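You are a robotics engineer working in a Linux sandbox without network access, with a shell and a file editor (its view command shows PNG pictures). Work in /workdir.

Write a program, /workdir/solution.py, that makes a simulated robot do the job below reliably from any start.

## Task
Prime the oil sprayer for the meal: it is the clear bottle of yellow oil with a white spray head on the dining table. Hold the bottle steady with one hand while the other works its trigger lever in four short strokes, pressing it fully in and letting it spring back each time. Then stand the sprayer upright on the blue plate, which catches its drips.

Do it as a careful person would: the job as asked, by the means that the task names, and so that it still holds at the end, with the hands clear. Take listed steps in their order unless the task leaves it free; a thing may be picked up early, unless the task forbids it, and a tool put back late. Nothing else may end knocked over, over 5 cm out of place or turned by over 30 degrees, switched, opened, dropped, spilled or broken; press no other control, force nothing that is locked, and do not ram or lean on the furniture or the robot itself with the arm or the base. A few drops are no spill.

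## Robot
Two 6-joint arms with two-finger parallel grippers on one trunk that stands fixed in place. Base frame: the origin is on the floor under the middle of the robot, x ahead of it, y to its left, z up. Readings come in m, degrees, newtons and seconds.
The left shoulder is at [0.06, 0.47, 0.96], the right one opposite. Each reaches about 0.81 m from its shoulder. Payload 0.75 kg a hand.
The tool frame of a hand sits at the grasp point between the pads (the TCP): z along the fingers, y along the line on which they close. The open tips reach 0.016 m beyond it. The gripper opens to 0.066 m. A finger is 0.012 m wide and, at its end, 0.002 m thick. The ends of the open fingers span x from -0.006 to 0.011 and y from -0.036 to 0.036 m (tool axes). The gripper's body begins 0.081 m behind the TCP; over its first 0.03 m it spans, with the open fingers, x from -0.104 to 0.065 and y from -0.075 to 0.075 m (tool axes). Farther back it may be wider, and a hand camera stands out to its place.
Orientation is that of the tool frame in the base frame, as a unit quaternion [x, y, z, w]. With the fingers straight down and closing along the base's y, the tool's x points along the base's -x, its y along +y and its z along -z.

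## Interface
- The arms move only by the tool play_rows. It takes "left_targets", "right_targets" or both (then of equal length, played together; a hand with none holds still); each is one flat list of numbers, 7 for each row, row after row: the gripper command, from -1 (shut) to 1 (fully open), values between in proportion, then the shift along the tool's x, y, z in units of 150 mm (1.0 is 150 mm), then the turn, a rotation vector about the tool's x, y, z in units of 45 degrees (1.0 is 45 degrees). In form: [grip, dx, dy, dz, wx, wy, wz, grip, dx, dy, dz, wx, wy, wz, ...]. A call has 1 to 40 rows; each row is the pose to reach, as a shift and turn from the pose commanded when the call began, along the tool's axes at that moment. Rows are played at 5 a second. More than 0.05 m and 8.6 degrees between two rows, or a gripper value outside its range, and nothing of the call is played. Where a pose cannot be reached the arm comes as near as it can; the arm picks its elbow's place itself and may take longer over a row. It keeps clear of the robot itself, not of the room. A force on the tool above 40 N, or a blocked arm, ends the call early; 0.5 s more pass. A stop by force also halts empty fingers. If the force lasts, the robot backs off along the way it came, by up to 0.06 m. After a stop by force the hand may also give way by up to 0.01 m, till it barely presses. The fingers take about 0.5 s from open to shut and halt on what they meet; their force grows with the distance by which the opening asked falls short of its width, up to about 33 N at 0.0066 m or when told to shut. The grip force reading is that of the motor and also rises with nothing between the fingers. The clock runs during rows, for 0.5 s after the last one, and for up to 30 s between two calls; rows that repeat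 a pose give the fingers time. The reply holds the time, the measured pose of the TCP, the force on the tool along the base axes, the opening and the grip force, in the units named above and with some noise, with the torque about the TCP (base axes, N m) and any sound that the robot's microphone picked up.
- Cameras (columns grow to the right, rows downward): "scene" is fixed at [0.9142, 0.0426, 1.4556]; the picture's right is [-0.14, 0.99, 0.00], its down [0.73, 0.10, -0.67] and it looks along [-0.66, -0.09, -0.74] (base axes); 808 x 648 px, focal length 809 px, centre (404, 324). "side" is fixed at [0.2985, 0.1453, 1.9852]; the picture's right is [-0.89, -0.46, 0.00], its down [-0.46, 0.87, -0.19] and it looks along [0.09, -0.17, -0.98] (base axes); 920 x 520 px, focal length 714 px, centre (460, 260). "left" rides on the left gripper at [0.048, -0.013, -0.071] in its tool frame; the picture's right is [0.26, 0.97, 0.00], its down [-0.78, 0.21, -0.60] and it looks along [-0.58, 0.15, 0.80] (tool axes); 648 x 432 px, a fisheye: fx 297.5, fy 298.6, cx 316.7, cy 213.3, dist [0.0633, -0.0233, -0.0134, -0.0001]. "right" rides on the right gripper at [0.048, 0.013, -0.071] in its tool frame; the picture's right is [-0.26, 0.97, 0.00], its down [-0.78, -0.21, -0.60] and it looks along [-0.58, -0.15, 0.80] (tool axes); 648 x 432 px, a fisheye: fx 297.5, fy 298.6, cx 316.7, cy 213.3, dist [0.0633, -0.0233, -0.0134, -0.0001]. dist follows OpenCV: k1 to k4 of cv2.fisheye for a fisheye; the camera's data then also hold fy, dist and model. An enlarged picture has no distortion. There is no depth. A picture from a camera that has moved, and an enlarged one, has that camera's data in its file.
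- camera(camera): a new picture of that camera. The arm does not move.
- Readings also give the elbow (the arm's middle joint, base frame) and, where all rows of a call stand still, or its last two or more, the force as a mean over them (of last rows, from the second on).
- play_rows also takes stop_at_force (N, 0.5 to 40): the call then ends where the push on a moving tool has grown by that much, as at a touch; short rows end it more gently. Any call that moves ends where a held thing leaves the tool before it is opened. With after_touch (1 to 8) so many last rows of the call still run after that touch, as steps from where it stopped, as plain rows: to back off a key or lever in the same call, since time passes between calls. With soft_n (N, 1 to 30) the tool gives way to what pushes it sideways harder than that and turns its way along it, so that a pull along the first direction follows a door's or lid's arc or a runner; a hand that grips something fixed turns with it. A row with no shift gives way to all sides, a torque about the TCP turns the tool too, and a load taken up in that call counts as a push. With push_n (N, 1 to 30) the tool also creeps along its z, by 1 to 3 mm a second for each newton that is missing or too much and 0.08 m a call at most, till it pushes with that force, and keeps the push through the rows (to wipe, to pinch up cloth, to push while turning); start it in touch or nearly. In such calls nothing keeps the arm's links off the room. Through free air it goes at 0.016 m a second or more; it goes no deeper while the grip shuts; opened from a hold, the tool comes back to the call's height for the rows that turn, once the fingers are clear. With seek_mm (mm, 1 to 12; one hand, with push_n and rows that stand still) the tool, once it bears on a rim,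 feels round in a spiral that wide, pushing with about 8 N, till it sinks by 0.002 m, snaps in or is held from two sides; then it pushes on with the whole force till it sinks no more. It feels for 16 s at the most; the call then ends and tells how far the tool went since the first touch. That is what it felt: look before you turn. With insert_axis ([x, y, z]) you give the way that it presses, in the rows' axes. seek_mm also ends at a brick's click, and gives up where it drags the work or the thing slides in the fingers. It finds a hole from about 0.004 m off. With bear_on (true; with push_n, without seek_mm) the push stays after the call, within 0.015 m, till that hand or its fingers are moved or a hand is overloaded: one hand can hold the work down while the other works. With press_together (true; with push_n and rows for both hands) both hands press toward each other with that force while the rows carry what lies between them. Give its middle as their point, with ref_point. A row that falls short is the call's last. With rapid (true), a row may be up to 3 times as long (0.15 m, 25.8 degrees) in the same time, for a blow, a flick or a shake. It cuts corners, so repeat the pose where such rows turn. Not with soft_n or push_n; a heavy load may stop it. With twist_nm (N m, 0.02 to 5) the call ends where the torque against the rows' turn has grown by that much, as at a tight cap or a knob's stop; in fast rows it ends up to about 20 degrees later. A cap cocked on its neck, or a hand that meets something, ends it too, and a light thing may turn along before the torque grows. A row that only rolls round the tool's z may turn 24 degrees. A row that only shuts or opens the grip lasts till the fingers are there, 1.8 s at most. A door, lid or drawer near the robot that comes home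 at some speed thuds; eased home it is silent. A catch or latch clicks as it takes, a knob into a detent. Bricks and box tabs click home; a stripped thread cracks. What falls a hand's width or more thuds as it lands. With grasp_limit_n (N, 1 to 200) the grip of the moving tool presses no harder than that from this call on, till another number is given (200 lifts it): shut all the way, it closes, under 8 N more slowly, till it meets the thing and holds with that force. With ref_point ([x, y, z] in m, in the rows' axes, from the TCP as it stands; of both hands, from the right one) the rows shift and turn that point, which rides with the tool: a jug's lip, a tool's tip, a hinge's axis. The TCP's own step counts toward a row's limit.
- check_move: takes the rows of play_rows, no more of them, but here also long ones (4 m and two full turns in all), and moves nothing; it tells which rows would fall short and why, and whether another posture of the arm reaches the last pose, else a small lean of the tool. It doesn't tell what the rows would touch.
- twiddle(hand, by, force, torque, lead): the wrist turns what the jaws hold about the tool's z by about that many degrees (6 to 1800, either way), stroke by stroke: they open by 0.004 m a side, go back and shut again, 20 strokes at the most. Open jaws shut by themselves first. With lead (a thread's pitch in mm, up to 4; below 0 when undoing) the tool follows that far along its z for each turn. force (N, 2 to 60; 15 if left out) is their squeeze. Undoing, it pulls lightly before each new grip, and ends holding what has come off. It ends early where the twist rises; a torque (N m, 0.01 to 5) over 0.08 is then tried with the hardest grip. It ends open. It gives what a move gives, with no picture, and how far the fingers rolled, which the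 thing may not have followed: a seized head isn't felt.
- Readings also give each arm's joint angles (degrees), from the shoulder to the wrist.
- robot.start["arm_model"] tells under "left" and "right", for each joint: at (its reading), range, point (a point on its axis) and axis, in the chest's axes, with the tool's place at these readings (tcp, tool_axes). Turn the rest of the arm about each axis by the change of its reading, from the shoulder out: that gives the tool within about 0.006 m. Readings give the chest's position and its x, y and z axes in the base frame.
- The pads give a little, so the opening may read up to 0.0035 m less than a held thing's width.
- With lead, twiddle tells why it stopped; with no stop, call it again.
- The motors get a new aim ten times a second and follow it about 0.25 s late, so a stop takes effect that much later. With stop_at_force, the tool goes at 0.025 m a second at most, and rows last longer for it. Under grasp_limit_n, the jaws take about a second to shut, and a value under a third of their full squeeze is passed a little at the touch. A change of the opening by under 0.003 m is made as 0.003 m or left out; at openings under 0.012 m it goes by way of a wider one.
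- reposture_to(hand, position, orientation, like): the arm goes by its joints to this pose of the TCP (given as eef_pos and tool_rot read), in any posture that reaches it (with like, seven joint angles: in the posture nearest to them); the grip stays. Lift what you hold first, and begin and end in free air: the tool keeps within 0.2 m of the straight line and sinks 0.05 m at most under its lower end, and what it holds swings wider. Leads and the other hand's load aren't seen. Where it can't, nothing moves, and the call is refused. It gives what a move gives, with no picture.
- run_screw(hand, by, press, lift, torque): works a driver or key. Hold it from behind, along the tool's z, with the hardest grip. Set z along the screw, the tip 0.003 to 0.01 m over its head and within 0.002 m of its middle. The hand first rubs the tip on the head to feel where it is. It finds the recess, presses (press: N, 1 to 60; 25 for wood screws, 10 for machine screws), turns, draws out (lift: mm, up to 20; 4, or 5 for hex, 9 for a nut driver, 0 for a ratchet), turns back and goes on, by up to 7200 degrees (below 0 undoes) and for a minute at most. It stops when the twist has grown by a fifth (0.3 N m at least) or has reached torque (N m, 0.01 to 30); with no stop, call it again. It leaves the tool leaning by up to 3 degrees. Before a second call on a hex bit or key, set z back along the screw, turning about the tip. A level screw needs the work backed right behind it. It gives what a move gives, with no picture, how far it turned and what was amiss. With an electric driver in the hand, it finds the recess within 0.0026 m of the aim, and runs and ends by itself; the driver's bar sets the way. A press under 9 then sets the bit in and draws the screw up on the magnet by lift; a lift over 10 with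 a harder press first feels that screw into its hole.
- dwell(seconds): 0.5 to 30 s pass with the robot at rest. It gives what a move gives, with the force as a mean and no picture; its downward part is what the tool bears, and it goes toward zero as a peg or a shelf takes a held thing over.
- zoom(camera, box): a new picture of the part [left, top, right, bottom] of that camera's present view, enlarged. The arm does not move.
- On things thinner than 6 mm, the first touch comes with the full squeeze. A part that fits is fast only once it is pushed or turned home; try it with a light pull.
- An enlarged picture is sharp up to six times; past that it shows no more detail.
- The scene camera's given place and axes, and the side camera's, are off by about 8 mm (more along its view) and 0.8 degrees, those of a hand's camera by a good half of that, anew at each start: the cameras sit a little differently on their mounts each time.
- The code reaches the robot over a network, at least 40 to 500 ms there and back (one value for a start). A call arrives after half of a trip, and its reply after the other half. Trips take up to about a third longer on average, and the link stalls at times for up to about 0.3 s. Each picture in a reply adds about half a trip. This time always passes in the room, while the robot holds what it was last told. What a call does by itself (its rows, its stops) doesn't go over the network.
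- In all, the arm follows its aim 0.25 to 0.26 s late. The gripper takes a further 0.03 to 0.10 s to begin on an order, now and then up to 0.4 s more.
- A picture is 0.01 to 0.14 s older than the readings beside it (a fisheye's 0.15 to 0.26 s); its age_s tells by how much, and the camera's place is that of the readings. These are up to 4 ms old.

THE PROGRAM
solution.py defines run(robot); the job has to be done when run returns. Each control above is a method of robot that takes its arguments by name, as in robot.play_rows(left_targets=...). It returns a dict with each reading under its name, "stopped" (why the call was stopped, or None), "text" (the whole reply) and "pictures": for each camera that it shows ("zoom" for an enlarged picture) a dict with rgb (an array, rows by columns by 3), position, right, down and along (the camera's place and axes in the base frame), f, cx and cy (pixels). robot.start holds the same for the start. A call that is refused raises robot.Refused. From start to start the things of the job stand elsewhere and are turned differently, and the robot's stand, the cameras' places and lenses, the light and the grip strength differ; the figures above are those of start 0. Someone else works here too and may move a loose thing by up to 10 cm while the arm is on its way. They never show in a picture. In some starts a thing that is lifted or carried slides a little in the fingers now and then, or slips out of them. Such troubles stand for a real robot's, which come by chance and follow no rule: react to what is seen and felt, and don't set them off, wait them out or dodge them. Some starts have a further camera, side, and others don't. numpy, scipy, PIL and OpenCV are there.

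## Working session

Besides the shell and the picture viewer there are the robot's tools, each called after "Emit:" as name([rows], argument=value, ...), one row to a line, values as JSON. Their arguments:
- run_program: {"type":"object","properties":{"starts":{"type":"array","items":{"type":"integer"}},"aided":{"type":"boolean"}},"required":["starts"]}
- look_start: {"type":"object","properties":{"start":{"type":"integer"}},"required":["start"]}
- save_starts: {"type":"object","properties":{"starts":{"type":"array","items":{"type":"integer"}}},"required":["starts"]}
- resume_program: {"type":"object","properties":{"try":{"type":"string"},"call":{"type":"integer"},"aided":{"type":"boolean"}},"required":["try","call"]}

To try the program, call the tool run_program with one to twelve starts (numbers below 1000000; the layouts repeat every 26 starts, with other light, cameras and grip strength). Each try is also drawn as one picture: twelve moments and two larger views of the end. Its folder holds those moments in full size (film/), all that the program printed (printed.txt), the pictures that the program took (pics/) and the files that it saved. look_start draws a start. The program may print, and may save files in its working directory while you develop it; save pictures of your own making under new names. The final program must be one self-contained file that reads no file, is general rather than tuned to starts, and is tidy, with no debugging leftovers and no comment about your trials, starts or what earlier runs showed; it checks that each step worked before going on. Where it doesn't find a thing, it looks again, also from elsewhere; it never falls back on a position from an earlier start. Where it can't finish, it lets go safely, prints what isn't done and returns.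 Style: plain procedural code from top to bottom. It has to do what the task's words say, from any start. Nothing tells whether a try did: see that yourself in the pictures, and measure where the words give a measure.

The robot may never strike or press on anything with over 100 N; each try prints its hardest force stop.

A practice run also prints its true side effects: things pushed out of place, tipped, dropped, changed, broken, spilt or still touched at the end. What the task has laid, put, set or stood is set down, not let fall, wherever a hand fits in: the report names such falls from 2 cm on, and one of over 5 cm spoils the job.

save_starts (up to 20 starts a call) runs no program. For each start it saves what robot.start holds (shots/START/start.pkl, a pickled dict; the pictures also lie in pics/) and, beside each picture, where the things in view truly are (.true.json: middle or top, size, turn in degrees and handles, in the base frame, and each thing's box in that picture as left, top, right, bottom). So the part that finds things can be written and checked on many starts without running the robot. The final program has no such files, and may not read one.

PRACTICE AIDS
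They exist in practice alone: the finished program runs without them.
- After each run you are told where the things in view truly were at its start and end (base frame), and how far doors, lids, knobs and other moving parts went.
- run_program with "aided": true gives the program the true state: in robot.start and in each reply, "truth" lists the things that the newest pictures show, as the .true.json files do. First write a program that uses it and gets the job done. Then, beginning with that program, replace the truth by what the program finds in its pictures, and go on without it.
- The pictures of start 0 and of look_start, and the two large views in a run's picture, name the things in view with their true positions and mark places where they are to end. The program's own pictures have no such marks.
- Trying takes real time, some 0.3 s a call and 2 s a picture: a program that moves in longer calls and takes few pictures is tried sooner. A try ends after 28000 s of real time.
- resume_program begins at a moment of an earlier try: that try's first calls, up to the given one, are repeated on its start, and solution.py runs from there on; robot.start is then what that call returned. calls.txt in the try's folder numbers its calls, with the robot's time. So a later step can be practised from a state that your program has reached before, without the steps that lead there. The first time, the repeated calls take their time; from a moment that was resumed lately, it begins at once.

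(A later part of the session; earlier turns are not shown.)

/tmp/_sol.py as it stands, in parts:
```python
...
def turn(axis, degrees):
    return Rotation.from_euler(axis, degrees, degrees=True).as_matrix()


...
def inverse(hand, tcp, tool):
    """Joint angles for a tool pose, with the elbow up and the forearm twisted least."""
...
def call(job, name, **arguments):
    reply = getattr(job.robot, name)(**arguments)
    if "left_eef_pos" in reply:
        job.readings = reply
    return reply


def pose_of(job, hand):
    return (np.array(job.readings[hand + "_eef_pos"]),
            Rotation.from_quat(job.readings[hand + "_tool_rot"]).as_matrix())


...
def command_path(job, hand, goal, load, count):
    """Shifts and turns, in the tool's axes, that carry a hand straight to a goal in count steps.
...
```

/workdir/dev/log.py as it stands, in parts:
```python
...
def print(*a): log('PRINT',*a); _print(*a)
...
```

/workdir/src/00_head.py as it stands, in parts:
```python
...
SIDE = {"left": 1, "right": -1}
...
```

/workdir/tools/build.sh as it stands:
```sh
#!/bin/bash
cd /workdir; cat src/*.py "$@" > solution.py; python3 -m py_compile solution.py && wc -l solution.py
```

```bash
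cd /workdir; cat tools/common.py tools/lg.sh tools/show.py; ls runs | tail -20; python3 -c "
import pickle
S=pickle.load(open('shots/0/start.pkl','rb'))
import pprint
pprint.pprint(S['arm_model'],width=200)
print(S['text'][:3000])
"
```

```text
import pickle,json,numpy as np,cv2,glob,os
def load_start(i):
    s=pickle.load(open(f'/workdir/shots/{i}/start.pkl','rb')); t={}
    for c in s['pictures']:
        for th in json.load(open(f'/workdir/shots/{i}/pics/000_{c}.true.json'))['things']: t[th['name']]=th
    return s,t
def load_pic(path):
    p=json.load(open(path[:-4]+'.json')); p={k:(np.array(v) if isinstance(v,list) else v) for k,v in p.items()}
    p['rgb']=cv2.imread(path)[:,:,::-1].copy(); return p
def proj(p,X):
    d=np.asarray(X,float)-p['position']; x,y,z=d@p['right'],d@p['down'],d@p['along']
    if p.get('model')=='fisheye':
        r=np.hypot(x,y)+1e-12; t=np.arctan2(r,z); k=p['dist']; td=t*(1+k[0]*t**2+k[1]*t**4+k[2]*t**6+k[3]*t**8)
        return np.stack([p['cx']+p['f']*td*x/r,p['cy']+p['fy']*td*y/r],-1)
    z=np.maximum(z,1e-3)
    return np.stack([p['cx']+p['f']*x/z,p['cy']+p.get('fy',p['f'])*y/z],-1)
def montage(ims,cols,path):
    h,w=ims[0].shape[:2]; ims=[cv2.resize(i,(w,h)) if i.shape[:2]!=(h,w) else i for i in ims]
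    while len(ims)%cols: ims.append(np.zeros_like(ims[0]))
    cv2.imwrite(path,np.vstack([np.hstack(ims[r:r+cols]) for r in range(0,len(ims),cols)]))
def wire(im,pic,O,taz,R=np.eye(3),col=(0,0,255),s=1):
    a=np.radians(taz); n=np.array([np.cos(a),np.sin(a),0]); m=np.array([-n[1],n[0],0]); th=np.linspace(0,2*np.pi,60)
    def dr(P): cv2.polylines(im,[np.round(((proj(pic,O+P@R.T)+0.5)*s-0.5)*8).astype(np.int32)],False,col,1,cv2.LINE_AA,3)
    for r,z in ((0.027,0.006),(0.027,0.095),(0.0225,0.135),(0.0235,0.172),(0.0235,0.232)): dr(np.stack([r*np.cos(th),r*np.sin(th),0*th+z],1))
    for seg in ([(0.031,0,0.22),(0.046,0,0.18),(0.051,0,0.166)],[(0,.009,.24),(.038,.009,.24),(.038,-.009,.24),(0,-.009,.24)]): dr(np.array([q[0]*n+q[1]*m+[0,0,q[2]] for q in seg]))
def load_src(*names):
    import types
    m=types.ModuleType('sol'); files=sorted(glob.glob('/workdir/src/*.py'))
    src=''.join(open(f).read() for f in files if not names or any(n in f for n in names)); open('/tmp/_sol.py','w').write(src); exec(compile(src,'/tmp/_sol.py','exec'),m.__dict__); return m
def draw(S,view,pose,names=('oil','head','nozzle','trigger'),s=1,im=None):
    if im is None: im=cv2.resize((view['rgb'][:,:,::-1]*255).astype(np.uint8),None,fx=s,fy=s,interpolation=cv2.INTER_CUBIC)
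    for n in names:
        P,_=S.placed_outline(view,pose,n)
        if len(P):
            for uv,ok in zip(S.project(view,P),S.in_sight(view,P)): cv2.circle(im,tuple(np.round(((uv+0.5)*s-0.5)*8).astype(int).tolist()),8,(0,0,255) if ok else (255,0,0),-1,cv2.LINE_AA,3)
    return im
def true_foot(t):
    o=t['oil sprayer']; a=np.radians(o['yaw']); return np.array([o['centre'][0]+0.004*np.cos(a),o['centre'][1]+0.004*np.sin(a),o['foot_top_z'][0]]),(o['yaw']+360)%360-180
def collected():
    out={}
    for f in sorted(glob.glob('/workdir/runs/00[89]_start*/data.pkl')):
        d=pickle.load(open(f,'rb'))
        if len(d)>5: out[int(f.split('start')[1].split('/')[0])]={(e['tag'],e['cam']):e for e in d}
    return dict(sorted(out.items()))
def views_of(S,d):
    """calibrated views for one collected start"""
    gains={c:S.colour_gains(d['start',c]['pic']['rgb']) for c in('left','right','scene')}; mounts={}; V={}
    def pose(e,h): r=e['readings']; return np.array(r[h+'_eef_pos']),S.Rotation.from_quat(r[h+'_tool_rot']).as_matrix(),r[h+'_opening']
    for h in('left','right'): mounts[h]=S.calibrate_mount(S.make_view(d['start',h]['pic'],gains[h]),*pose(d['start',h],h))
    for (tag,c),e in d.items():
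        v=S.make_view(e['pic'],gains[c]); V[tag,c]=v if c=='scene' else S.mounted(v,mounts[c],*pose(e,c))
    return V
def view_of(S,e):
    v=S.make_view(e['pic'],e['gains'][e['cam']]); h=e['cam']
    if h=='scene': return v
    return S.mounted(v,e['mounts'][h],*pose_e(S,e,h),e['readings'][h+'_opening'])
def pose_e(S,e,h): r=e['readings']; return np.array(r[h+'_eef_pos']),S.Rotation.from_quat(r[h+'_tool_rot']).as_matrix()
def run_data(path): return pickle.load(open(path+'/data.pkl','rb'))
#!/bin/bash
# lg.sh run_dir from-pattern [width]
sed -n "/$2/,\$p" /workdir/runs/$1/log.txt | sed '/^Traceback/,/^END/d' | cut -c1-${3:-260}
# show.py run_dir [indices...] : montage of the pictures the program took
import sys; sys.path.insert(0,'/workdir/tools')
from common import *
D=pickle.load(open(sys.argv[1]+'/data.pkl','rb'))
idx=[int(a) for a in sys.argv[2:]]
if not idx:
    for i,e in enumerate(D): print(i,e['n'],e['tag'],e['cam'])
else:
    ims=[]
    for i in idx:
        im=cv2.resize(D[i]['pic']['rgb'][:,:,::-1],(648,432)); cv2.putText(im,f"{i} {D[i]['cam']}",(5,20),0,.6,(0,0,255),2); ims.append(im)
    montage(ims,min(2 if len(ims)<5 else 3,len(ims)),'/tmp/a.png')
009_start12
009_start13
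009_start14
009_start15
009_start16
009_start17
009_start18
009_start19
009_start20
009_start21
009_start22
010_start0
011_start0
012_start0
013_start0
014_start0
015_start0
015_start2
015_start3
015_start4
{'left': {'at': [51.21, 13.33, 0.0, 79.56, 0.05, 87.87, 51.07],
          'axis': [[0.0, 0.0, -1.0], [0.7795, 0.6264, 0.0], [0.0, 0.0, 0.0], [0.7795, 0.6264, 0.0], [-0.6256, 0.7785, 0.0504], [0.7795, 0.6264, -0.0008], [0.0089, -0.0099, 0.9999]],
          'point': [[0.06, 0.47, -0.048], [0.06, 0.47, 0.0], [0.06, 0.47, 0.0], [0.1396, 0.3709, 0.2782], [0.2647, 0.2152, 0.2681], [0.3273, 0.1374, 0.2631], [0.3264, 0.1384, 0.1583]],
          'range': [[-175.0, 175.0], [-104.0, 70.0], [0.0, 0.0], [2.0, 178.0], [-175.0, 175.0], [-105.0, 126.0], [-175.0, 175.0]],
          'slides': [False, False, False, False, False, False, False],
          'tcp': [0.3256, 0.1393, 0.0633],
          'tool_axes': [[-1.0, 0.0017, 0.0082], [0.0017, 1.0, 0.0098], [-0.0081, 0.0099, -0.9999]]},
 'right': {'at': [49.88, 5.29, 0.0, 80.85, 0.13, 94.54, 49.78],
           'axis': [[0.0, 0.0, 1.0], [-0.7648, 0.6443, 0.0], [0.0, 0.0, 0.0], [-0.7648, 0.6443, 0.0], [0.6429, 0.763, 0.0672], [-0.7648, 0.6442, 0.0022], [-0.0094, -0.0078, -0.9999]],
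           'point': [[0.06, -0.47, -0.0481], [0.06, -0.47, 0.0], [0.06, -0.47, 0.0], [0.116, -0.4035, 0.2932], [0.2446, -0.2509, 0.3067], [0.3089, -0.1746, 0.3134], [0.3079, -0.1754, 0.2086]],
           'range': [[-175.0, 175.0], [-104.0, 70.0], [0.0, 0.0], [2.0, 178.0], [-175.0, 175.0], [-105.0, 126.0], [-175.0, 175.0]],
           'slides': [False, False, False, False, False, False, False],
           'tcp': [0.3071, -0.1761, 0.1136],
           'tool_axes': [[-1.0, -0.0011, 0.0087], [-0.0012, 1.0, -0.0078], [-0.0086, -0.0078, -0.9999]]}}
t: 0.0
left_eef_pos: [0.3256, 0.1393, 1.0231]
left_tool_rot: [0.001, 1.0, 0.005, -0.004]
left_force: [0.3, -0.7, 0.2]
left_wrist_torque: [0.02, -0.05, 0.0]
left_opening: 0.066
left_gripper_force: 0.0
left_joint angles: [51.2, 13.3, 0.0, 79.6, 0.0, 87.9, 51.1]
left_elbow: [0.14, 0.371, 1.238]
right_eef_pos: [0.307, -0.1761, 1.0737]
right_tool_rot: [-0.001, 1.0, -0.003, -0.004]
right_force: [0.2, 0.8, -0.1]
right_wrist_torque: [0.01, 0.02, 0.0]
right_opening: 0.066
right_gripper_force: 0.1
right_joint angles: [49.9, 5.3, 0.0, 80.9, 0.1, 94.5, 49.8]
right_elbow: [0.1162, -0.403, 1.2532]
chest position: [-0.0001, -0.0001, 0.96]
chest axes: [[1.0, 0.0, 0.0], [0.0, 1.0, 0.0], [0.0, 0.0, 1.0]]
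```

```bash
cd /workdir; for s in 2 3 4; do echo == $s; grep -n -A14 '>carry' runs/015_start$s/log.txt | cut -c1-260 | head -24; grep plan_grasp runs/015_start$s/log.txt; grep travel runs/015_start$s/log.txt | cut -c1-220; done
```

```text
== 2
27:>carry #19 [ 0.598 -0.16   0.75 ] -35 0.018
28-  drive r [ 0.581 -0.198  0.862] F[16.3, 4.6, -14.6] o0.057 err [ -2.8  -0.8 -11.1] [-0.6  1.5 -0.2] t29.9 [true (0.589,-0.210,0.755) nz -108 tilt 2 trig -0.0]
29-  drive r [ 0.583 -0.197  0.873] F[1.5, 0.9, -12.9] o0.057 err [-0.8  0.1 -0.3] [-0.1  0.1 -0.1] t31.0 [true (0.590,-0.209,0.766) nz -108 tilt 2 trig -0.0]
30-  drive r [ 0.579 -0.184  0.875] F[10.9, 4.1, -15.6] o0.057 err [  8.4 -33.9   1.8] [ 1.1  0.1 67.3] t33.4 [true (0.586,-0.198,0.765) nz -136 tilt 3 trig -0.0]
31-  drive r [ 0.577 -0.183  0.876] F[12.6, 6.5, -16.6] o0.057 err [  6.8 -33.    2.2] [ 2.9  0.2 65.5] t34.4 [true (0.584,-0.198,0.765) nz -138 tilt 4 trig -0.0]
32-  drive r [ 0.577 -0.183  0.876] F[10.5, 6.0, -15.2] o0.057 err [  6.4 -32.5   2.3] [ 2.9  0.3 65.7] t35.4 [true (0.583,-0.197,0.765) nz -138 tilt 4 trig -0.0]
33-  drive r [ 0.578 -0.185  0.876] F[9.6, 5.3, -15.7] o0.057 err [  7.4 -34.7   2.2] [ 2.8  0.3 65.3] t36.3 [true (0.584,-0.200,0.765) nz -138 tilt 4 trig -0.0]
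34-  drive r [ 0.578 -0.186  0.876] F[7.7, 4.6, -15.7] o0.057 err [  7.4 -35.6   2.3] [ 2.7  0.4 65.2] t37.3 [true (0.585,-0.200,0.765) nz -138 tilt 4 trig -0.0]
35-  TROUBLE the right hand does not get to its goal
36-Traceback (most recent call last):
37-  File "solution.py", line 1098, in run
38-    try: _run(robot)
39-         ~~~~^^^^^^^
40-  File "solution.py", line 1017, in run
41-    handle_sprayer(job, scene)
plan_grasp namespace(hand='right', grasp=np.int64(60), foot=array([ 0.59829545, -0.16021178,  0.75      ]), direction=np.int64(-35), side=None, cost=np.float64(8.888602803851011))
  travel l [0.298 0.281 1.187] F[7.1, -7.7, 9.4] o0.066 err [-2.3  1.2  6.9] q[40.4, -18.8, 0.0, 86.8, -3.0, 92.9, 10.2] t2.3
  travel r [ 0.297 -0.282  1.186] F[6.6, 6.6, 9.7] o0.066 err [-2.8 -2.4  5.7] q[40.3, -18.9, 0.0, 87.1, -3.0, 92.9, 10.0] t3.6
  travel r [ 0.542 -0.329  1.062] F[1.3, -0.5, 5.2] o0.066 err [-1.4 -0.2  0.3] q[-1.3, 9.5, 0.0, 96.4, 63.6, 57.7, -90.2] t10.0
== 3
25:>carry #17 [ 0.572 -0.065  0.75 ] 82.5 0.034
26-  drive r [ 0.635 -0.195  0.879] F[13.9, 11.2, -15.4] o0.0578 err [ -3.2  -2.6 -17.7] [-1.3  1.7 -0.2] t35.2 [true (0.631,-0.190,0.766) nz 89 tilt 1 trig -0.0]
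27-  drive r [ 0.638 -0.192  0.896] F[0.8, 2.3, -13.2] o0.0578 err [-0.7  0.2 -0.6] [0.2 0.3 0.1] t36.9 [true (0.633,-0.187,0.782) nz 89 tilt 1 trig -0.0]
28-  drive r [ 0.61  -0.143  0.896] F[13.8, 9.8, -16.0] o0.0578 err [ 39.9 -73.7  -0.8] [ -1.2  -1.2 -53.2] t40.0 [true (0.604,-0.141,0.780) nz 122 tilt 1 trig -0.0]
29-  drive r [ 0.609 -0.141  0.896] F[11.6, 7.4, -14.8] o0.0578 err [ 38.6 -72.   -0.4] [ -1.6  -1.2 -52.8] t41.3 [true (0.602,-0.140,0.780) nz 123 tilt 1 trig -0.0]
30-  drive r [ 0.607 -0.138  0.897] F[12.3, 7.6, -14.1] o0.0578 err [ 36.5 -68.4   0.2] [ -1.3  -0.9 -52.5] t42.8 [true (0.600,-0.136,0.781) nz 123 tilt 1 trig -0.0]
31-  drive r [ 0.604 -0.135  0.896] F[8.7, 6.0, -14.8] o0.0578 err [ 34.3 -65.6  -0.6] [ -1.7  -1.  -52.1] t44.2 [true (0.598,-0.133,0.780) nz 124 tilt 1 trig -0.0]
32-  drive r [ 0.603 -0.132  0.897] F[5.0, 2.5, -13.7] o0.0578 err [ 32.7 -62.9   0.1] [ -1.5  -0.9 -52.1] t45.4 [true (0.596,-0.130,0.780) nz 124 tilt 1 trig -0.0]
33-  TROUBLE the right hand does not get to its goal
34-Traceback (most recent call last):
35-  File "solution.py", line 1098, in run
36-    try: _run(robot)
37-         ~~~~^^^^^^^
38-  File "solution.py", line 1017, in run
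39-    handle_sprayer(job, scene)
plan_grasp namespace(hand='right', grasp=np.int64(-5), foot=array([ 0.57160089, -0.06531262,  0.75      ]), direction=np.float64(82.5), side=1, cost=np.float64(1.9480234105852792))
  travel l [0.297 0.282 1.187] F[9.0, -7.7, 10.9] o0.066 err [-2.7  1.5  6.7] q[40.5, -18.8, 0.0, 86.9, -3.0, 93.0, 10.1] t2.4
  travel r [ 0.298 -0.281  1.186] F[1.6, -0.5, -7.6] o0.066 err [-2.3 -0.8  6.3] q[40.6, -18.8, 0.0, 87.0, -3.1, 92.7, 10.0] t3.9
  travel r [ 0.5   -0.177  1.062] F[2.4, 1.7, 5.8] o0.066 err [-0.9 -1.2  0.5] q[49.0, 11.7, 0.0, 93.5, -63.0, 51.6, 85.6] t12.9
== 4
25:>carry #16 [ 0.542 -0.091  0.75 ] 80.0 0.034
26-  drive r [ 0.527 -0.136  0.878] F[10.5, 7.0, -4.6] o0.0561 err [-1.  -1.4 -5.4] [-0.3  0.8 -0.5] t30.0 [true (0.529,-0.132,0.750) nz 120 tilt 1 trig -0.0]
27-  drive r [ 0.527 -0.135  0.878] F[0.8, 1.9, -5.4] o0.0561 err [-1.2 -0.3 -4.7] [-0.2  0.7  0.1] t31.1 [true (0.529,-0.131,0.750) nz 121 tilt 1 trig -0.0]
28-  drive r [ 0.527 -0.134  0.88 ] F[-0.4, -2.0, -11.3] o0.0561 err [-0.9  0.6 -2.9] [-0.2  0.3  0.1] t32.3 [true (0.530,-0.130,0.752) nz 121 tilt 1 trig -0.0]
29-  drive r [ 0.527 -0.129  0.883] F[-6.6, -3.2, -11.5] o0.0561 err [  7.9 -38.6   0.2] [ -0.7  -1.3 -45.4] t33.5 [true (0.530,-0.125,0.754) nz 125 tilt 2 trig -0.0]
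30-  drive r [ 0.527 -0.127  0.884] F[-3.8, -5.2, -9.9] o0.0561 err [  7.1 -36.8   0.9] [ -0.7  -1.4 -45.5] t34.5 [true (0.529,-0.123,0.755) nz 125 tilt 2 trig -0.0]
31-  drive r [ 0.525 -0.124  0.885] F[-4.4, -4.4, -9.5] o0.0561 err [  5.8 -34.3   1.7] [ -0.6  -1.4 -45. ] t35.5 [true (0.528,-0.121,0.755) nz 126 tilt 2 trig -0.0]
32-  drive r [ 0.524 -0.122  0.885] F[-6.0, -4.8, -10.0] o0.0561 err [  4.2 -31.4   2. ] [ -0.7  -1.4 -44.7] t36.5 [true (0.526,-0.118,0.756) nz 126 tilt 3 trig -0.0]
33-  drive r [ 0.522 -0.119  0.886] F[-3.7, -5.1, -9.2] o0.0561 err [  2.8 -28.5   2.7] [ -0.7  -1.5 -44.4] t37.5 [true (0.525,-0.115,0.756) nz 126 tilt 3 trig -0.0]
34-  TROUBLE the right hand does not get to its goal
35-Traceback (most recent call last):
36-  File "solution.py", line 1098, in run
37-    try: _run(robot)
38-         ~~~~^^^^^^^
39-  File "solution.py", line 1017, in run
plan_grasp namespace(hand='right', grasp=np.int64(30), foot=array([ 0.54221122, -0.09076771,  0.75      ]), direction=np.float64(80.0), side=1, cost=np.float64(1.4996584705246543))
  travel l [0.297 0.281 1.186] F[8.7, -8.4, 9.5] o0.066 err [-2.7  1.   6. ] q[40.5, -18.9, 0.0, 87.1, -3.1, 92.7, 9.8] t2.3
  travel r [ 0.298 -0.282  1.187] F[1.4, -0.3, -9.6] o0.066 err [-2.  -1.6  7.1] q[40.4, -18.7, 0.0, 86.7, -3.1, 93.0, 9.5] t4.8
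  travel r [ 0.429 -0.207  1.063] F[0.0, 1.7, 7.0] o0.066 err [ 0.7 -2.4  1.3] q[39.2, -11.3, 0.0, 121.4, -40.3, 13.1, 44.5] t13.0
```

```bash
cd /workdir; ls runs/015_start4; sed -n 15,26p runs/015_start4/calls.txt | cut -c1-600; cat runs/015_start4/printed.txt | head
```

```text
calls.txt
data.pkl
film
film.png
log.txt
pics
printed.txt
solution.py
15 26.8 s play_rows
16 26.9 s camera
17 30.0 s play_rows
18 31.1 s play_rows
19 32.3 s play_rows
20 33.5 s play_rows
21 34.5 s play_rows
22 35.5 s play_rows
23 36.5 s play_rows
24 37.5 s play_rows
EXC Trouble('the right hand does not get to its goal')
```

```bash
cd /workdir; cat > dev/x3.py <<'EOF'

def run(robot):
    np.set_printoptions(suppress=True,linewidth=200)
    job = SimpleNamespace(robot=robot, readings=robot.start, grip={'left':1,'right':-1}, slack={hand: np.zeros(6) for hand in SIDE})
    h='right'
    tcp,tool=pose_of(job,h)
    print(job.readings[h+'_joint angles'], np.round(inverse(h,tcp,tool),1))
    goal=(tcp+[0.015,0.04,0.02], turn('z',50)@tool)
    path,_=command_path(job,h,goal,np.zeros((2,3)),12)
    rows=np.insert(path,0,-1,1).ravel().tolist()
    r=robot.check_move(right_targets=rows); print(r['text'])
    r=call(job,'play_rows',right_targets=rows); print(r['text']); print(r['stopped'])
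EOF
tools/build.sh dev/x3.py
```

```text
1029 solution.py
```

Emit:
resume_program(try="015_start4", call=19, aided=true)

```text
start 4: the program ran to its end; ended at 34 s after 2 calls; force stops 0; side effects: oil sprayer is still touched; picture: runs/016_start4/film.png
truly, at the start (base frame, m): oil sprayer middle [0.536, -0.122, 0.87], turned -62.0 degrees; oil sprayer trigger middle [0.519, -0.089, 0.943], turned to -0.0 degrees (shut 0.0, open 20.0); side plate middle [0.51, 0.07, 0.761], turned 90.0 degrees
truly, at the end (base frame, m): oil sprayer middle [0.532, -0.121, 0.884], turned -55.0 degrees; oil sprayer trigger middle [0.507, -0.09, 0.956], turned to -0.0 degrees (shut 0.0, open 20.0); side plate middle [0.51, 0.07, 0.761], turned 90.0 degrees; mug middle [0.624, -0.367, 0.798], turned -110.0 degrees; tea jug middle [0.829, -0.105, 0.807], turned -70.0 degrees; napkin middle [0.79, 0.14, 0.75], its own corners [[0.95, -0.02, 0.75], [0.95, 0.3, 0.75], [0.63, 0.3, 0.75], [0.63, -0.02, 0.75]], 100% lying open; dinner plate middle [0.85, -0.37, 0.761], turned 90.0 degrees
truly, parts that move: oil sprayer trigger turns from 0 (shut) to 20 (open) degrees: -0 at the start, -0 to -0 on the way, -0 at the end
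[38.4, 32.7, 0.0, 112.4, -167.9, 39.7, 172.4] [ 38.4  32.6 112.5  12.1 -39.8  -7.6]
right hand would fall short: row 3, 4, 5, 6, 7, 8, 9, 10, 11, 12, 13 (row 3: joint 4, 6 at its end (1 is at the shoulder); short by 0.006 m and 4.0 degrees; another posture of the arm reaches the last pose)
t: 33.5
left_eef_pos: [0.2954, 0.284, 1.1859]
left_tool_rot: [0.254, 0.953, -0.047, 0.161]
left_force: [3.6, -2.0, 0.8]
left_wrist_torque: [-0.05, -0.06, 0.01]
left_opening: 0.066
left_gripper_force: 0.1
left_joint angles: [40.4, -19.4, 0.0, 87.5, -3.1, 92.9, 9.7]
left_elbow: [0.027, 0.4981, 1.2629]
right_eef_pos: [0.5312, -0.1284, 0.892]
right_tool_rot: [-0.24, 0.753, 0.168, 0.59]
right_force: [-3.3, -1.0, -15.9]
right_wrist_torque: [0.3, -0.38, -0.14]
right_opening: 0.0561
right_gripper_force: 32.8
right_joint angles: [37.1, 32.1, 0.0, 111.3, -174.6, 39.1, 174.8]
right_elbow: [0.2271, -0.343, 1.1819]
right hand out of reach, approached as far as the arm can: row 3 (row 3: joint 4, 6 at its end (1 is at the shoulder); short by 0.005 m and 4.0 degrees)
right joints allow a turn about the tool's z of: [0.0, -350.0]
chest position: [-0.0001, 0.0001, 0.9601]
chest axes: [[1.0, 0.0, -0.0001], [0.0, 1.0, 0.0], [0.0001, 0.0, 1.0]]
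None
```

```bash
cd /workdir; sed -n '/>grasp/,/>carry/p' runs/015_start4/log.txt | cut -c1-250;  sed -n '/>grasp/,/>carry/p' runs/015_start3/log.txt | cut -c1-250; tools/lg.sh 015_start0 '>grasp' 250
```

```text
>grasp #5 right 30
  travel r [ 0.429 -0.207  1.063] F[0.0, 1.7, 7.0] o0.066 err [ 0.7 -2.4  1.3] q[39.2, -11.3, 0.0, 121.4, -40.3, 13.1, 44.5] t13.0
  drive r [ 0.427 -0.202  0.881] F[2.8, 3.0, 7.3] o0.066 err [-1.7  3.1 -1.1] [-0.2  0.1  0.8] t15.4 [true (0.538,-0.126,0.750) nz 118 tilt 0 trig -0.0]
  fit foot [ 0.5279 -0.1343  0.7354] lean [2.4 0.6] nz 120.0 q {'oil': 0.67, 'head': 0.6}
  drive r [ 0.464 -0.171  0.85 ] F[-8.1, -6.8, 7.9] o0.066 err [ 0.4  1.8 -0.4] [-0.4 -0.   0. ] t18.7 [true (0.538,-0.126,0.750) nz 118 tilt 0 trig -0.0]
  fit foot [ 0.5271 -0.1366  0.7375] lean [2.7 1.5] nz 120.1 q {'oil': 0.62, 'head': 0.59}
  drive r [ 0.5   -0.151  0.853] F[-9.2, -7.7, 5.7] o0.066 err [0.5 1.8 1.7] [ 0.9 -0.4  0.1] t21.3 [true (0.538,-0.126,0.750) nz 118 tilt 0 trig -0.0]
  fit foot [ 0.5264 -0.1358  0.7391] lean [2.8 1.4] nz 120.1 q {'oil': 0.64, 'head': 0.58}
  drive r [ 0.532 -0.132  0.849] F[-10.6, -8.6, 5.9] o0.066 err [ 0.5  0.7 -1.7] [-0.3  0.1  0.3] t24.2 [true (0.538,-0.126,0.750) nz 118 tilt 0 trig -0.0]
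  fit foot [ 0.527  -0.1347  0.7409] lean [2.6 1.4] nz 120.0 q {'oil': 0.61, 'head': 0.46}
  set_grip r [ 0.533 -0.132  0.849] F[-5.8, -3.6, 5.7] o0.057 [true (0.539,-0.127,0.750) nz 118 tilt 0 trig -0.0]
  fit foot [ 0.5274 -0.1353  0.7409] lean [2.6 1.4] nz 120.0 q {'oil': 0.62, 'head': 0.47}
  fit_nozzle foot [ 0.5273 -0.1353  0.7409] lean [2.6 1.5] nz 117.3 q {'oil': 0.6, 'head': 0.46, 'nozzle': 0.12, 'trigger': 0.6}
<grasp grip point in tool [-3.3 -0.1 -1.6] axis [-55.2  -0.3 -15.2] nozzle 87.0 shift [-0.023  0.    -0.009] [true (0.539,-0.127,0.750) nz 118 tilt 0 trig -0.0]
>carry #16 [ 0.542 -0.091  0.75 ] 80.0 0.034
>grasp #5 right -5
  travel r [ 0.5   -0.177  1.062] F[2.4, 1.7, 5.8] o0.066 err [-0.9 -1.2  0.5] q[49.0, 11.7, 0.0, 93.5, -63.0, 51.6, 85.6] t12.9
  drive r [ 0.501 -0.174  0.883] F[0.9, 1.4, 5.5] o0.066 err [1.  1.6 0.8] [ 0.1 -0.2  0.3] t15.4 [true (0.635,-0.186,0.750) nz 89 tilt 0 trig -0.0]
  fit foot [ 0.6406 -0.1944  0.7509] lean [0.3 0.8] nz 84.1 q {'oil': 0.69, 'head': 0.59}
  drive r [ 0.563 -0.186  0.861] F[-10.3, -7.8, 7.6] o0.066 err [ 1.3  0.1 -2.5] [-0.2  0.2  0.1] t19.7 [true (0.635,-0.186,0.750) nz 89 tilt 0 trig -0.0]
  fit foot [ 0.637  -0.1922  0.7517] lean [0.9 0.6] nz 84.1 q {'oil': 0.84, 'head': 0.58}
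  drive r [ 0.604 -0.19   0.864] F[-13.0, -10.1, 5.6] o0.066 err [ 3.4 -2.1  0.2] [-0.1 -0.4 -0.3] t23.0 [true (0.635,-0.186,0.750) nz 89 tilt 0 trig -0.0]
  drive r [ 0.602 -0.189  0.862] F[11.1, 8.9, -8.8] o0.066 err [ 1.5 -1.3 -1.9] [ 0.2 -0.  -0.4] t24.5 [true (0.635,-0.186,0.750) nz 89 tilt 0 trig -0.0]
  fit foot [ 0.6382 -0.192   0.7511] lean [0.7 0.7] nz 84.0 q {'oil': 0.8, 'head': 0.51}
  drive r [ 0.639 -0.191  0.863] F[-13.8, -9.0, 6.8] o0.066 err [-0.3 -0.6 -0.3] [ 0.4 -0.1 -0. ] t28.1 [true (0.635,-0.186,0.750) nz 89 tilt 0 trig -0.0]
  fit foot [ 0.6384 -0.1919  0.7499] lean [0.6 0.9] nz 84.0 q {'oil': 0.66, 'head': 0.45}
  set_grip r [ 0.64  -0.191  0.863] F[-9.3, -7.0, 5.7] o0.0578 [true (0.635,-0.187,0.750) nz 89 tilt 0 trig -0.0]
  fit foot [ 0.6383 -0.1926  0.7501] lean [0.6 1. ] nz 84.0 q {'oil': 0.61, 'head': 0.46}
  fit_nozzle foot [ 0.6381 -0.1924  0.7501] lean [0.7 0.9] nz 88.0 q {'oil': 0.65, 'head': 0.44, 'nozzle': 0.55, 'trigger': 0.35}
<grasp grip point in tool [1.  0.2 0. ] axis [-55.3   0.5 -14.8] nozzle 92.7 shift [-0.002 -0.004 -0.   ] [true (0.635,-0.186,0.750) nz 89 tilt 0 trig -0.0]
>carry #17 [ 0.572 -0.065  0.75 ] 82.5 0.034
>grasp #5 right 60
  travel r [ 0.432 -0.235  1.063] F[0.0, -0.1, 6.8] o0.066 err [-1.2  0.3  0.8] q[16.5, -8.1, 0.0, 118.0, 66.7, 40.8, -86.3] t10.9
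  drive r [ 0.434 -0.236  0.881] F[2.5, -1.0, 5.9] o0.066 err [ 0.6 -1.  -1. ] [-0.2 -0.2 -0.6] t13.1 [true (0.490,-0.125,0.750) nz 145 tilt 0 trig -0.0]
  fit foot [ 0.5145 -0.1253  0.7502] lean [-0.6 -2.8] nz 147.9 q {'oil': 0.62, 'head': 0.55}
  drive r [ 0.474 -0.197  0.858] F[-8.6, -4.3, 8.0] o0.066 err [ 0.3  2.6 -0.4] [-0.2  0.4  0.1] t16.7 [true (0.490,-0.125,0.750) nz 145 tilt 0 trig -0.0]
  fit foot [ 0.5108 -0.1358  0.756 ] lean [-0.5 -1.4] nz 147.8 q {'oil': 0.81, 'head': 0.59}
  drive r [ 0.492 -0.168  0.871] F[-8.5, -5.5, 5.6] o0.066 err [1.2 3.3 4.4] [ 0.6 -1.3  0.6] t19.3 [true (0.490,-0.125,0.750) nz 145 tilt 0 trig -0.0]
  drive r [ 0.491 -0.172  0.865] F[10.1, 3.8, -8.9] o0.066 err [-0.  -0.  -1.5] [0.  0.2 0.1] t20.5 [true (0.490,-0.125,0.750) nz 145 tilt 0 trig -0.0]
  fit foot [ 0.5088 -0.1345  0.7559] lean [-0.4 -1.6] nz 147.8 q {'oil': 0.78, 'head': 0.53}
  drive r [ 0.508 -0.138  0.867] F[-9.3, -7.3, 7.0] o0.066 err [-0.1 -0.1 -1.2] [-0.2  0.3 -0.1] t23.4 [true (0.490,-0.125,0.750) nz 145 tilt 0 trig -0.0]
  fit foot [ 0.5056 -0.1333  0.755 ] lean [-0.2 -1.3] nz 147.8 q {'oil': 0.67, 'head': 0.64}
  drive r [ 0.503 -0.135  0.865] F[10.1, 3.4, -10.7] o0.066 err [-1.8  0.4 -2. ] [-0.1  0.4  0. ] t25.8 [true (0.490,-0.125,0.750) nz 145 tilt 0 trig -0.0]
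  drive r [ 0.506 -0.135  0.868] F[-3.2, -0.8, -9.6] o0.066 err [0.5 1.1 0.8] [-0.1 -0.2  0.3] t27.1 [true (0.490,-0.125,0.750) nz 145 tilt 0 trig -0.0]
  fit foot [ 0.5055 -0.1335  0.7551] lean [-0.2 -1.2] nz 147.8 q {'oil': 0.66, 'head': 0.59}
  set_grip r [ 0.507 -0.135  0.869] F[-0.2, 1.4, -2.5] o0.0568 [true (0.491,-0.126,0.750) nz 145 tilt 0 trig -0.0]
  fit foot [ 0.5062 -0.134   0.7553] lean [-0.1 -1.3] nz 147.8 q {'oil': 0.65, 'head': 0.62}
  fit_nozzle foot [ 0.5063 -0.1339  0.7554] lean [-0.1 -1.4] nz 143.0 q {'oil': 0.67, 'head': 0.65, 'nozzle': 0.45, 'trigger': 0.79}
<grasp grip point in tool [ 2.  -0.  -1.3] axis [-55.4  -0.4 -14.7] nozzle 83.1 shift [ 0.002 -0.02   0.005] [true (0.491,-0.126,0.750) nz 145 tilt 0 trig -0.0]
>carry #20 [ 0.507 -0.076  0.75 ] 80.0 0.034
  drive r [ 0.504 -0.131  0.893] F[3.5, 0.3, -14.5] o0.0568 err [-3.2  1.  -9.4] [-0.5  1.  -0.1] t32.7 [true (0.489,-0.122,0.773) nz 145 tilt 2 trig -0.0]
  drive r [ 0.504 -0.132  0.9  ] F[-0.7, 1.1, -12.5] o0.0568 err [-2.6  0.8 -2.5] [-0.3  0.1  0.3] t33.9 [true (0.489,-0.122,0.780) nz 145 tilt 2 trig -0.0]
  drive r [ 0.51  -0.095  0.907] F[-15.1, -5.0, 2.2] o0.0568 err [ 1.1 -1.2  4. ] [ 0.2 -0.7 -0.1] t35.9 [true (0.497,-0.090,0.783) nz 164 tilt 2 trig -0.0]
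  drive r [ 0.509 -0.094  0.902] F[-5.2, -3.3, 1.2] o0.0568 err [-0.1 -0.4 -0.7] [ 0.1 -0.1  0.3] t37.1 [true (0.496,-0.089,0.779) nz 164 tilt 2 trig -0.0]
>prime #24 1
  >approach_trigger #24 left 1
    travel l [0.48  0.088 1.075] F[-17.5, 8.7, -3.6] o0.066 err [-1.1  0.3 -0.5] q[27.3, 19.6, 0.0, 80.6, 62.5, 55.9, -89.5] t39.2
    drive l [0.484 0.086 0.927] F[3.7, -2.4, 6.0] o0.066 err [ 2.4 -1.9  1.3] [-0.  -0.2 -0.2] t41.3 [true (0.496,-0.088,0.778) nz 165 tilt 2 trig -0.0]
    fit foot [ 0.5001 -0.0862  0.7821] lean [-0.9 -0.6] nz 163.1 q {'oil': 0.87, 'head': 0.54}
    drive l [0.462 0.047 0.95 ] F[0.8, -0.1, 5.7] o0.066 err [-0.9 -0.3 -4.5] [0.2 0.4 0.4] t44.9 [true (0.496,-0.088,0.778) nz 165 tilt 2 trig -0.0]
    drive l [0.461 0.047 0.952] F[-1.5, -1.0, -5.3] o0.066 err [-2.  -0.5 -2.9] [-0.1  0.5 -0.1] t46.1 [true (0.496,-0.088,0.778) nz 165 tilt 2 trig -0.0]
    drive l [0.45  0.013 0.95 ] F[-12.8, 10.8, 5.6] o0.066 err [-1.7 -1.1 -1.2] [ 0.2  0.2 -0.1] t48.0 [true (0.496,-0.088,0.777) nz 165 tilt 2 trig -0.0]
    set_grip l [0.451 0.012 0.95 ] F[-13.1, 9.8, 3.7] o0.0 [true (0.496,-0.088,0.777) nz 165 tilt 2 trig -0.0]
    drive l [ 0.425 -0.057  0.946] F[-12.4, 14.8, 5.5] o0.0 err [-2.6  1.9 -0.4] [-0.1  0.3 -0.3] t52.1 [true (0.496,-0.088,0.777) nz 165 tilt 2 trig -0.0]
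    drive l [ 0.428 -0.059  0.946] F[-13.4, 13.1, 4.9] o0.0 err [ 0.1  0.4 -0.8] [ 0.1 -0.1 -0. ] t53.3 [true (0.496,-0.088,0.777) nz 165 tilt 2 trig -0.0]
  <approach_trigger foot [ 0.4996 -0.0812  0.7758] lean [-1.   0.5] nz 163.5 q {'head': 0.64, 'nozzle': 0.64, 'trigger': 0.79}
  leads {'left': array([ 0.153, -0.   , -0.   , -0.041,  0.047, -0.   ]), 'right': array([ 0.186,  0.   ,  0.   , -0.05 , -0.051, -0.167])} Q {'left': array([-43.,  41.,  85.,  62., -50., -38.]), 'right': array([ 24.,  39.,  93., -78., -55.,  48.])}
  trigger_angle 0.5 grip point in tool [ 2.4  0.2 -1.7] axis [-55.2  -0.6 -15.5] nozzle 83.0 [true (0.496,-0.088,0.777) nz 165 tilt 2 trig -0.0]
  F6 l F[-22.6, 13.5, 4.4] o0.0646 lead [ 0.9  0.   0.  -0.2  0.3 -0. ] dq [-0.8  0.2 -0.4  0.5  0.1  0. ] moved [-7.6 -6.  -1. ] | r F[-4.7, -7.4, 1.9] o0.0566 lead [ 1.1  0.   0.  -0.3 -0.3 -1. ] dq [-0.3  0.  -0.1  0.7  0.2  1. ] moved [ 4.4 -2.3 
  trigger_angle 7.0 grip point in tool [ 2.5  0.1 -1.9] axis [-54.9  -0.8 -16.4] nozzle 82.5 [true (0.500,-0.091,0.779) nz 163 tilt 1 trig 6.7]
  rel l F[-9.9, 10.4, 4.6] o0.0 lead [0. 0. 0. 0. 0. 0.] dq [-0.   0.3 -0.6 -0.3  0.3  0.2] moved [ 2.4 -1.6  0.2] | r F[-3.1, -1.7, -0.9] o0.0564 lead [0. 0. 0. 0. 0. 0.] dq [ 0.3  0.2 -0.2  0.1  0.2  0.2] moved [-0.8  2.5 -1. ] 57.1
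  trigger_angle -2.5 grip point in tool [ 2.7  0.1 -2.1] axis [-54.3  -0.8 -18.2] nozzle 81.5 [true (0.495,-0.087,0.776) nz 165 tilt 1 trig -0.0]
  F11 l F[-16.4, 5.1, 3.5] o0.0643 lead [ 1.7  0.   0.  -0.4  0.5 -0. ] dq [-0.7  0.5 -0.6  0.4  0.   0.2] moved [-5.7 -5.7 -2.2] | r F[-1.4, -8.5, -0.2] o0.0564 lead [ 2.   0.   0.  -0.6 -0.6 -1.8] dq [ 0.   0.1 -0.3  1.   0.5  0.8] moved [3.9 0.4 1
  trigger_angle 8.25 grip point in tool [ 2.8  0.  -2.3] axis [-54.3  -1.1 -18.3] nozzle 81.4 [true (0.500,-0.089,0.778) nz 164 tilt 2 trig 9.6]
  rel l F[0.6, -0.5, 2.2] o0.0 lead [0. 0. 0. 0. 0. 0.] dq [-0.2  0.5 -0.7 -0.4  0.5  0.1] moved [ 2.  -2.7 -1.4] | r F[0.6, 0.8, -0.9] o0.0564 lead [0. 0. 0. 0. 0. 0.] dq [ 0.2  0.3 -0.4  0.2 -0.2  0.2] moved [-0.   2.5 -0. ] 61.0
  trigger_angle -3.75 grip point in tool [ 3.1  0.1 -2.5] axis [-53.6  -1.1 -20.2] nozzle 80.7 [true (0.496,-0.088,0.775) nz 165 tilt 4 trig -0.0]
  F16 l F[-13.1, -2.1, 2.4] o0.0638 lead [ 2.4  0.   0.  -0.7  0.8 -0. ] dq [-0.5  0.7 -0.7  0.7  0.1 -0.1] moved [-3.9 -4.6 -5. ] | r F[7.4, -6.0, 0.4] o0.0564 lead [ 3.   0.   0.  -0.8 -0.8 -2.7] dq [ 0.6  0.3 -0.4  1.2  0.   0.5] moved [-0.1  5.6 
  trigger_angle 12.0 grip point in tool [ 3.  -0.2 -2.9] axis [-53.3  -2.  -20.9] nozzle 80.7 [true (0.496,-0.085,0.776) nz 164 tilt 6 trig 13.4]
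  rel l F[-12.7, 11.7, 4.4] o0.0 lead [0. 0. 0. 0. 0. 0.] dq [-0.   0.8 -0.7 -0.3  0.3 -0. ] moved [ 2.7 -1.6 -4. ] | r F[0.6, 0.3, -1.4] o0.0564 lead [0. 0. 0. 0. 0. 0.] dq [ 0.1  0.3 -0.6 -0.1 -0.2  0.2] moved [0.4 2.  0.4] 64.8
  trigger_angle -4.0 grip point in tool [ 3.1 -0.1 -2.9] axis [-53.2  -2.  -21.3] nozzle 80.8 [true (0.496,-0.089,0.775) nz 165 tilt 5 trig -0.0]
  F20 l F[-9.3, -0.6, 0.0] o0.0641 lead [ 3.1  0.   0.  -0.8  0.9 -0. ] dq [ 0.8  0.9 -0.9  0.2  0.2 -0.3] moved [ 9.   3.1 -4.5] | r F[8.1, -7.3, -1.8] o0.0564 lead [ 3.7  0.   0.  -1.  -1.  -3.3] dq [ 1.3  0.2 -0.5  0.2 -0.  -1.1] moved [-6.2 10.6 
  trigger_angle -3.5 grip point in tool [ 4.  -0.2 -3. ] axis [-52.7  -2.1 -22.3] nozzle 80.9 [true (0.490,-0.081,0.775) nz 166 tilt 6 trig -0.0]
  rel l F[-3.3, 2.7, 2.5] o0.0 lead [0. 0. 0. 0. 0. 0.] dq [-0.2  0.8 -0.8 -0.5  0.5  0.2] moved [ 2.5 -2.6 -3.7] | r F[-0.6, -0.7, -2.2] o0.0563 lead [0. 0. 0. 0. 0. 0.] dq [ 0.2  0.3 -0.1  0.2 -0.2 -0.2] moved [-1.1  1.9 -1.6] 68.5
  trigger_angle -3.5 grip point in tool [ 4.8 -0.1 -3.2] axis [-52.3  -2.2 -23.2] nozzle 80.7 [true (0.495,-0.090,0.772) nz 165 tilt 7 trig -0.0]
  F20 l F[-11.9, -1.5, 1.6] o0.0643 lead [ 3.1  0.   0.  -0.8  0.9 -0. ] dq [ 0.7  0.8 -0.8 -0.2  0.3  0.1] moved [ 9.3  2.9 -4. ] | r F[10.3, -6.7, -4.2] o0.0564 lead [ 3.7  0.   0.  -1.  -1.  -3.3] dq [ 1.2  0.3 -0.   0.3 -0.2 -1.5] moved [-8.2  9.
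  trigger_angle -3.75 grip point in tool [ 5.  -0.1 -3.2] axis [-52.2  -2.2 -23.5] nozzle 80.0 [true (0.488,-0.082,0.772) nz 167 tilt 7 trig -0.0]
  rel l F[-0.1, 0.9, 1.6] o0.0 lead [0. 0. 0. 0. 0. 0.] dq [-0.2  0.8 -0.8 -0.6  0.5  0.4] moved [ 2.6 -2.9 -3.3] | r F[-1.9, -1.3, -2.7] o0.0563 lead [0. 0. 0. 0. 0. 0.] dq [-0.   0.4 -0.1  0.1 -0.5 -0.3] moved [-0.9  0.5 -1.7] 72.3
  trigger_angle -4.0 grip point in tool [ 5.8 -0.1 -3.4] axis [-51.8  -2.3 -24.3] nozzle 79.5 [true (0.496,-0.091,0.771) nz 165 tilt 7 trig -0.0]
  TROUBLE end of experiment
```

```bash
cd /workdir; ls runs/015_start4/film; python3 - <<'EOF'
import cv2,glob,sys
sys.path.insert(0,'tools')
from common import *
fs=sorted(glob.glob('runs/015_start4/film/*'))
print(cv2.imread(fs[0]).shape)
EOF
```

```text
00_0s.png
01_5s.png
02_5s.png
03_10s.png
04_15s.png
05_21s.png
06_21s.png
07_27s.png
08_32s.png
09_37s.png
10_37s.png
11_38s.png
(400, 640, 3)
```

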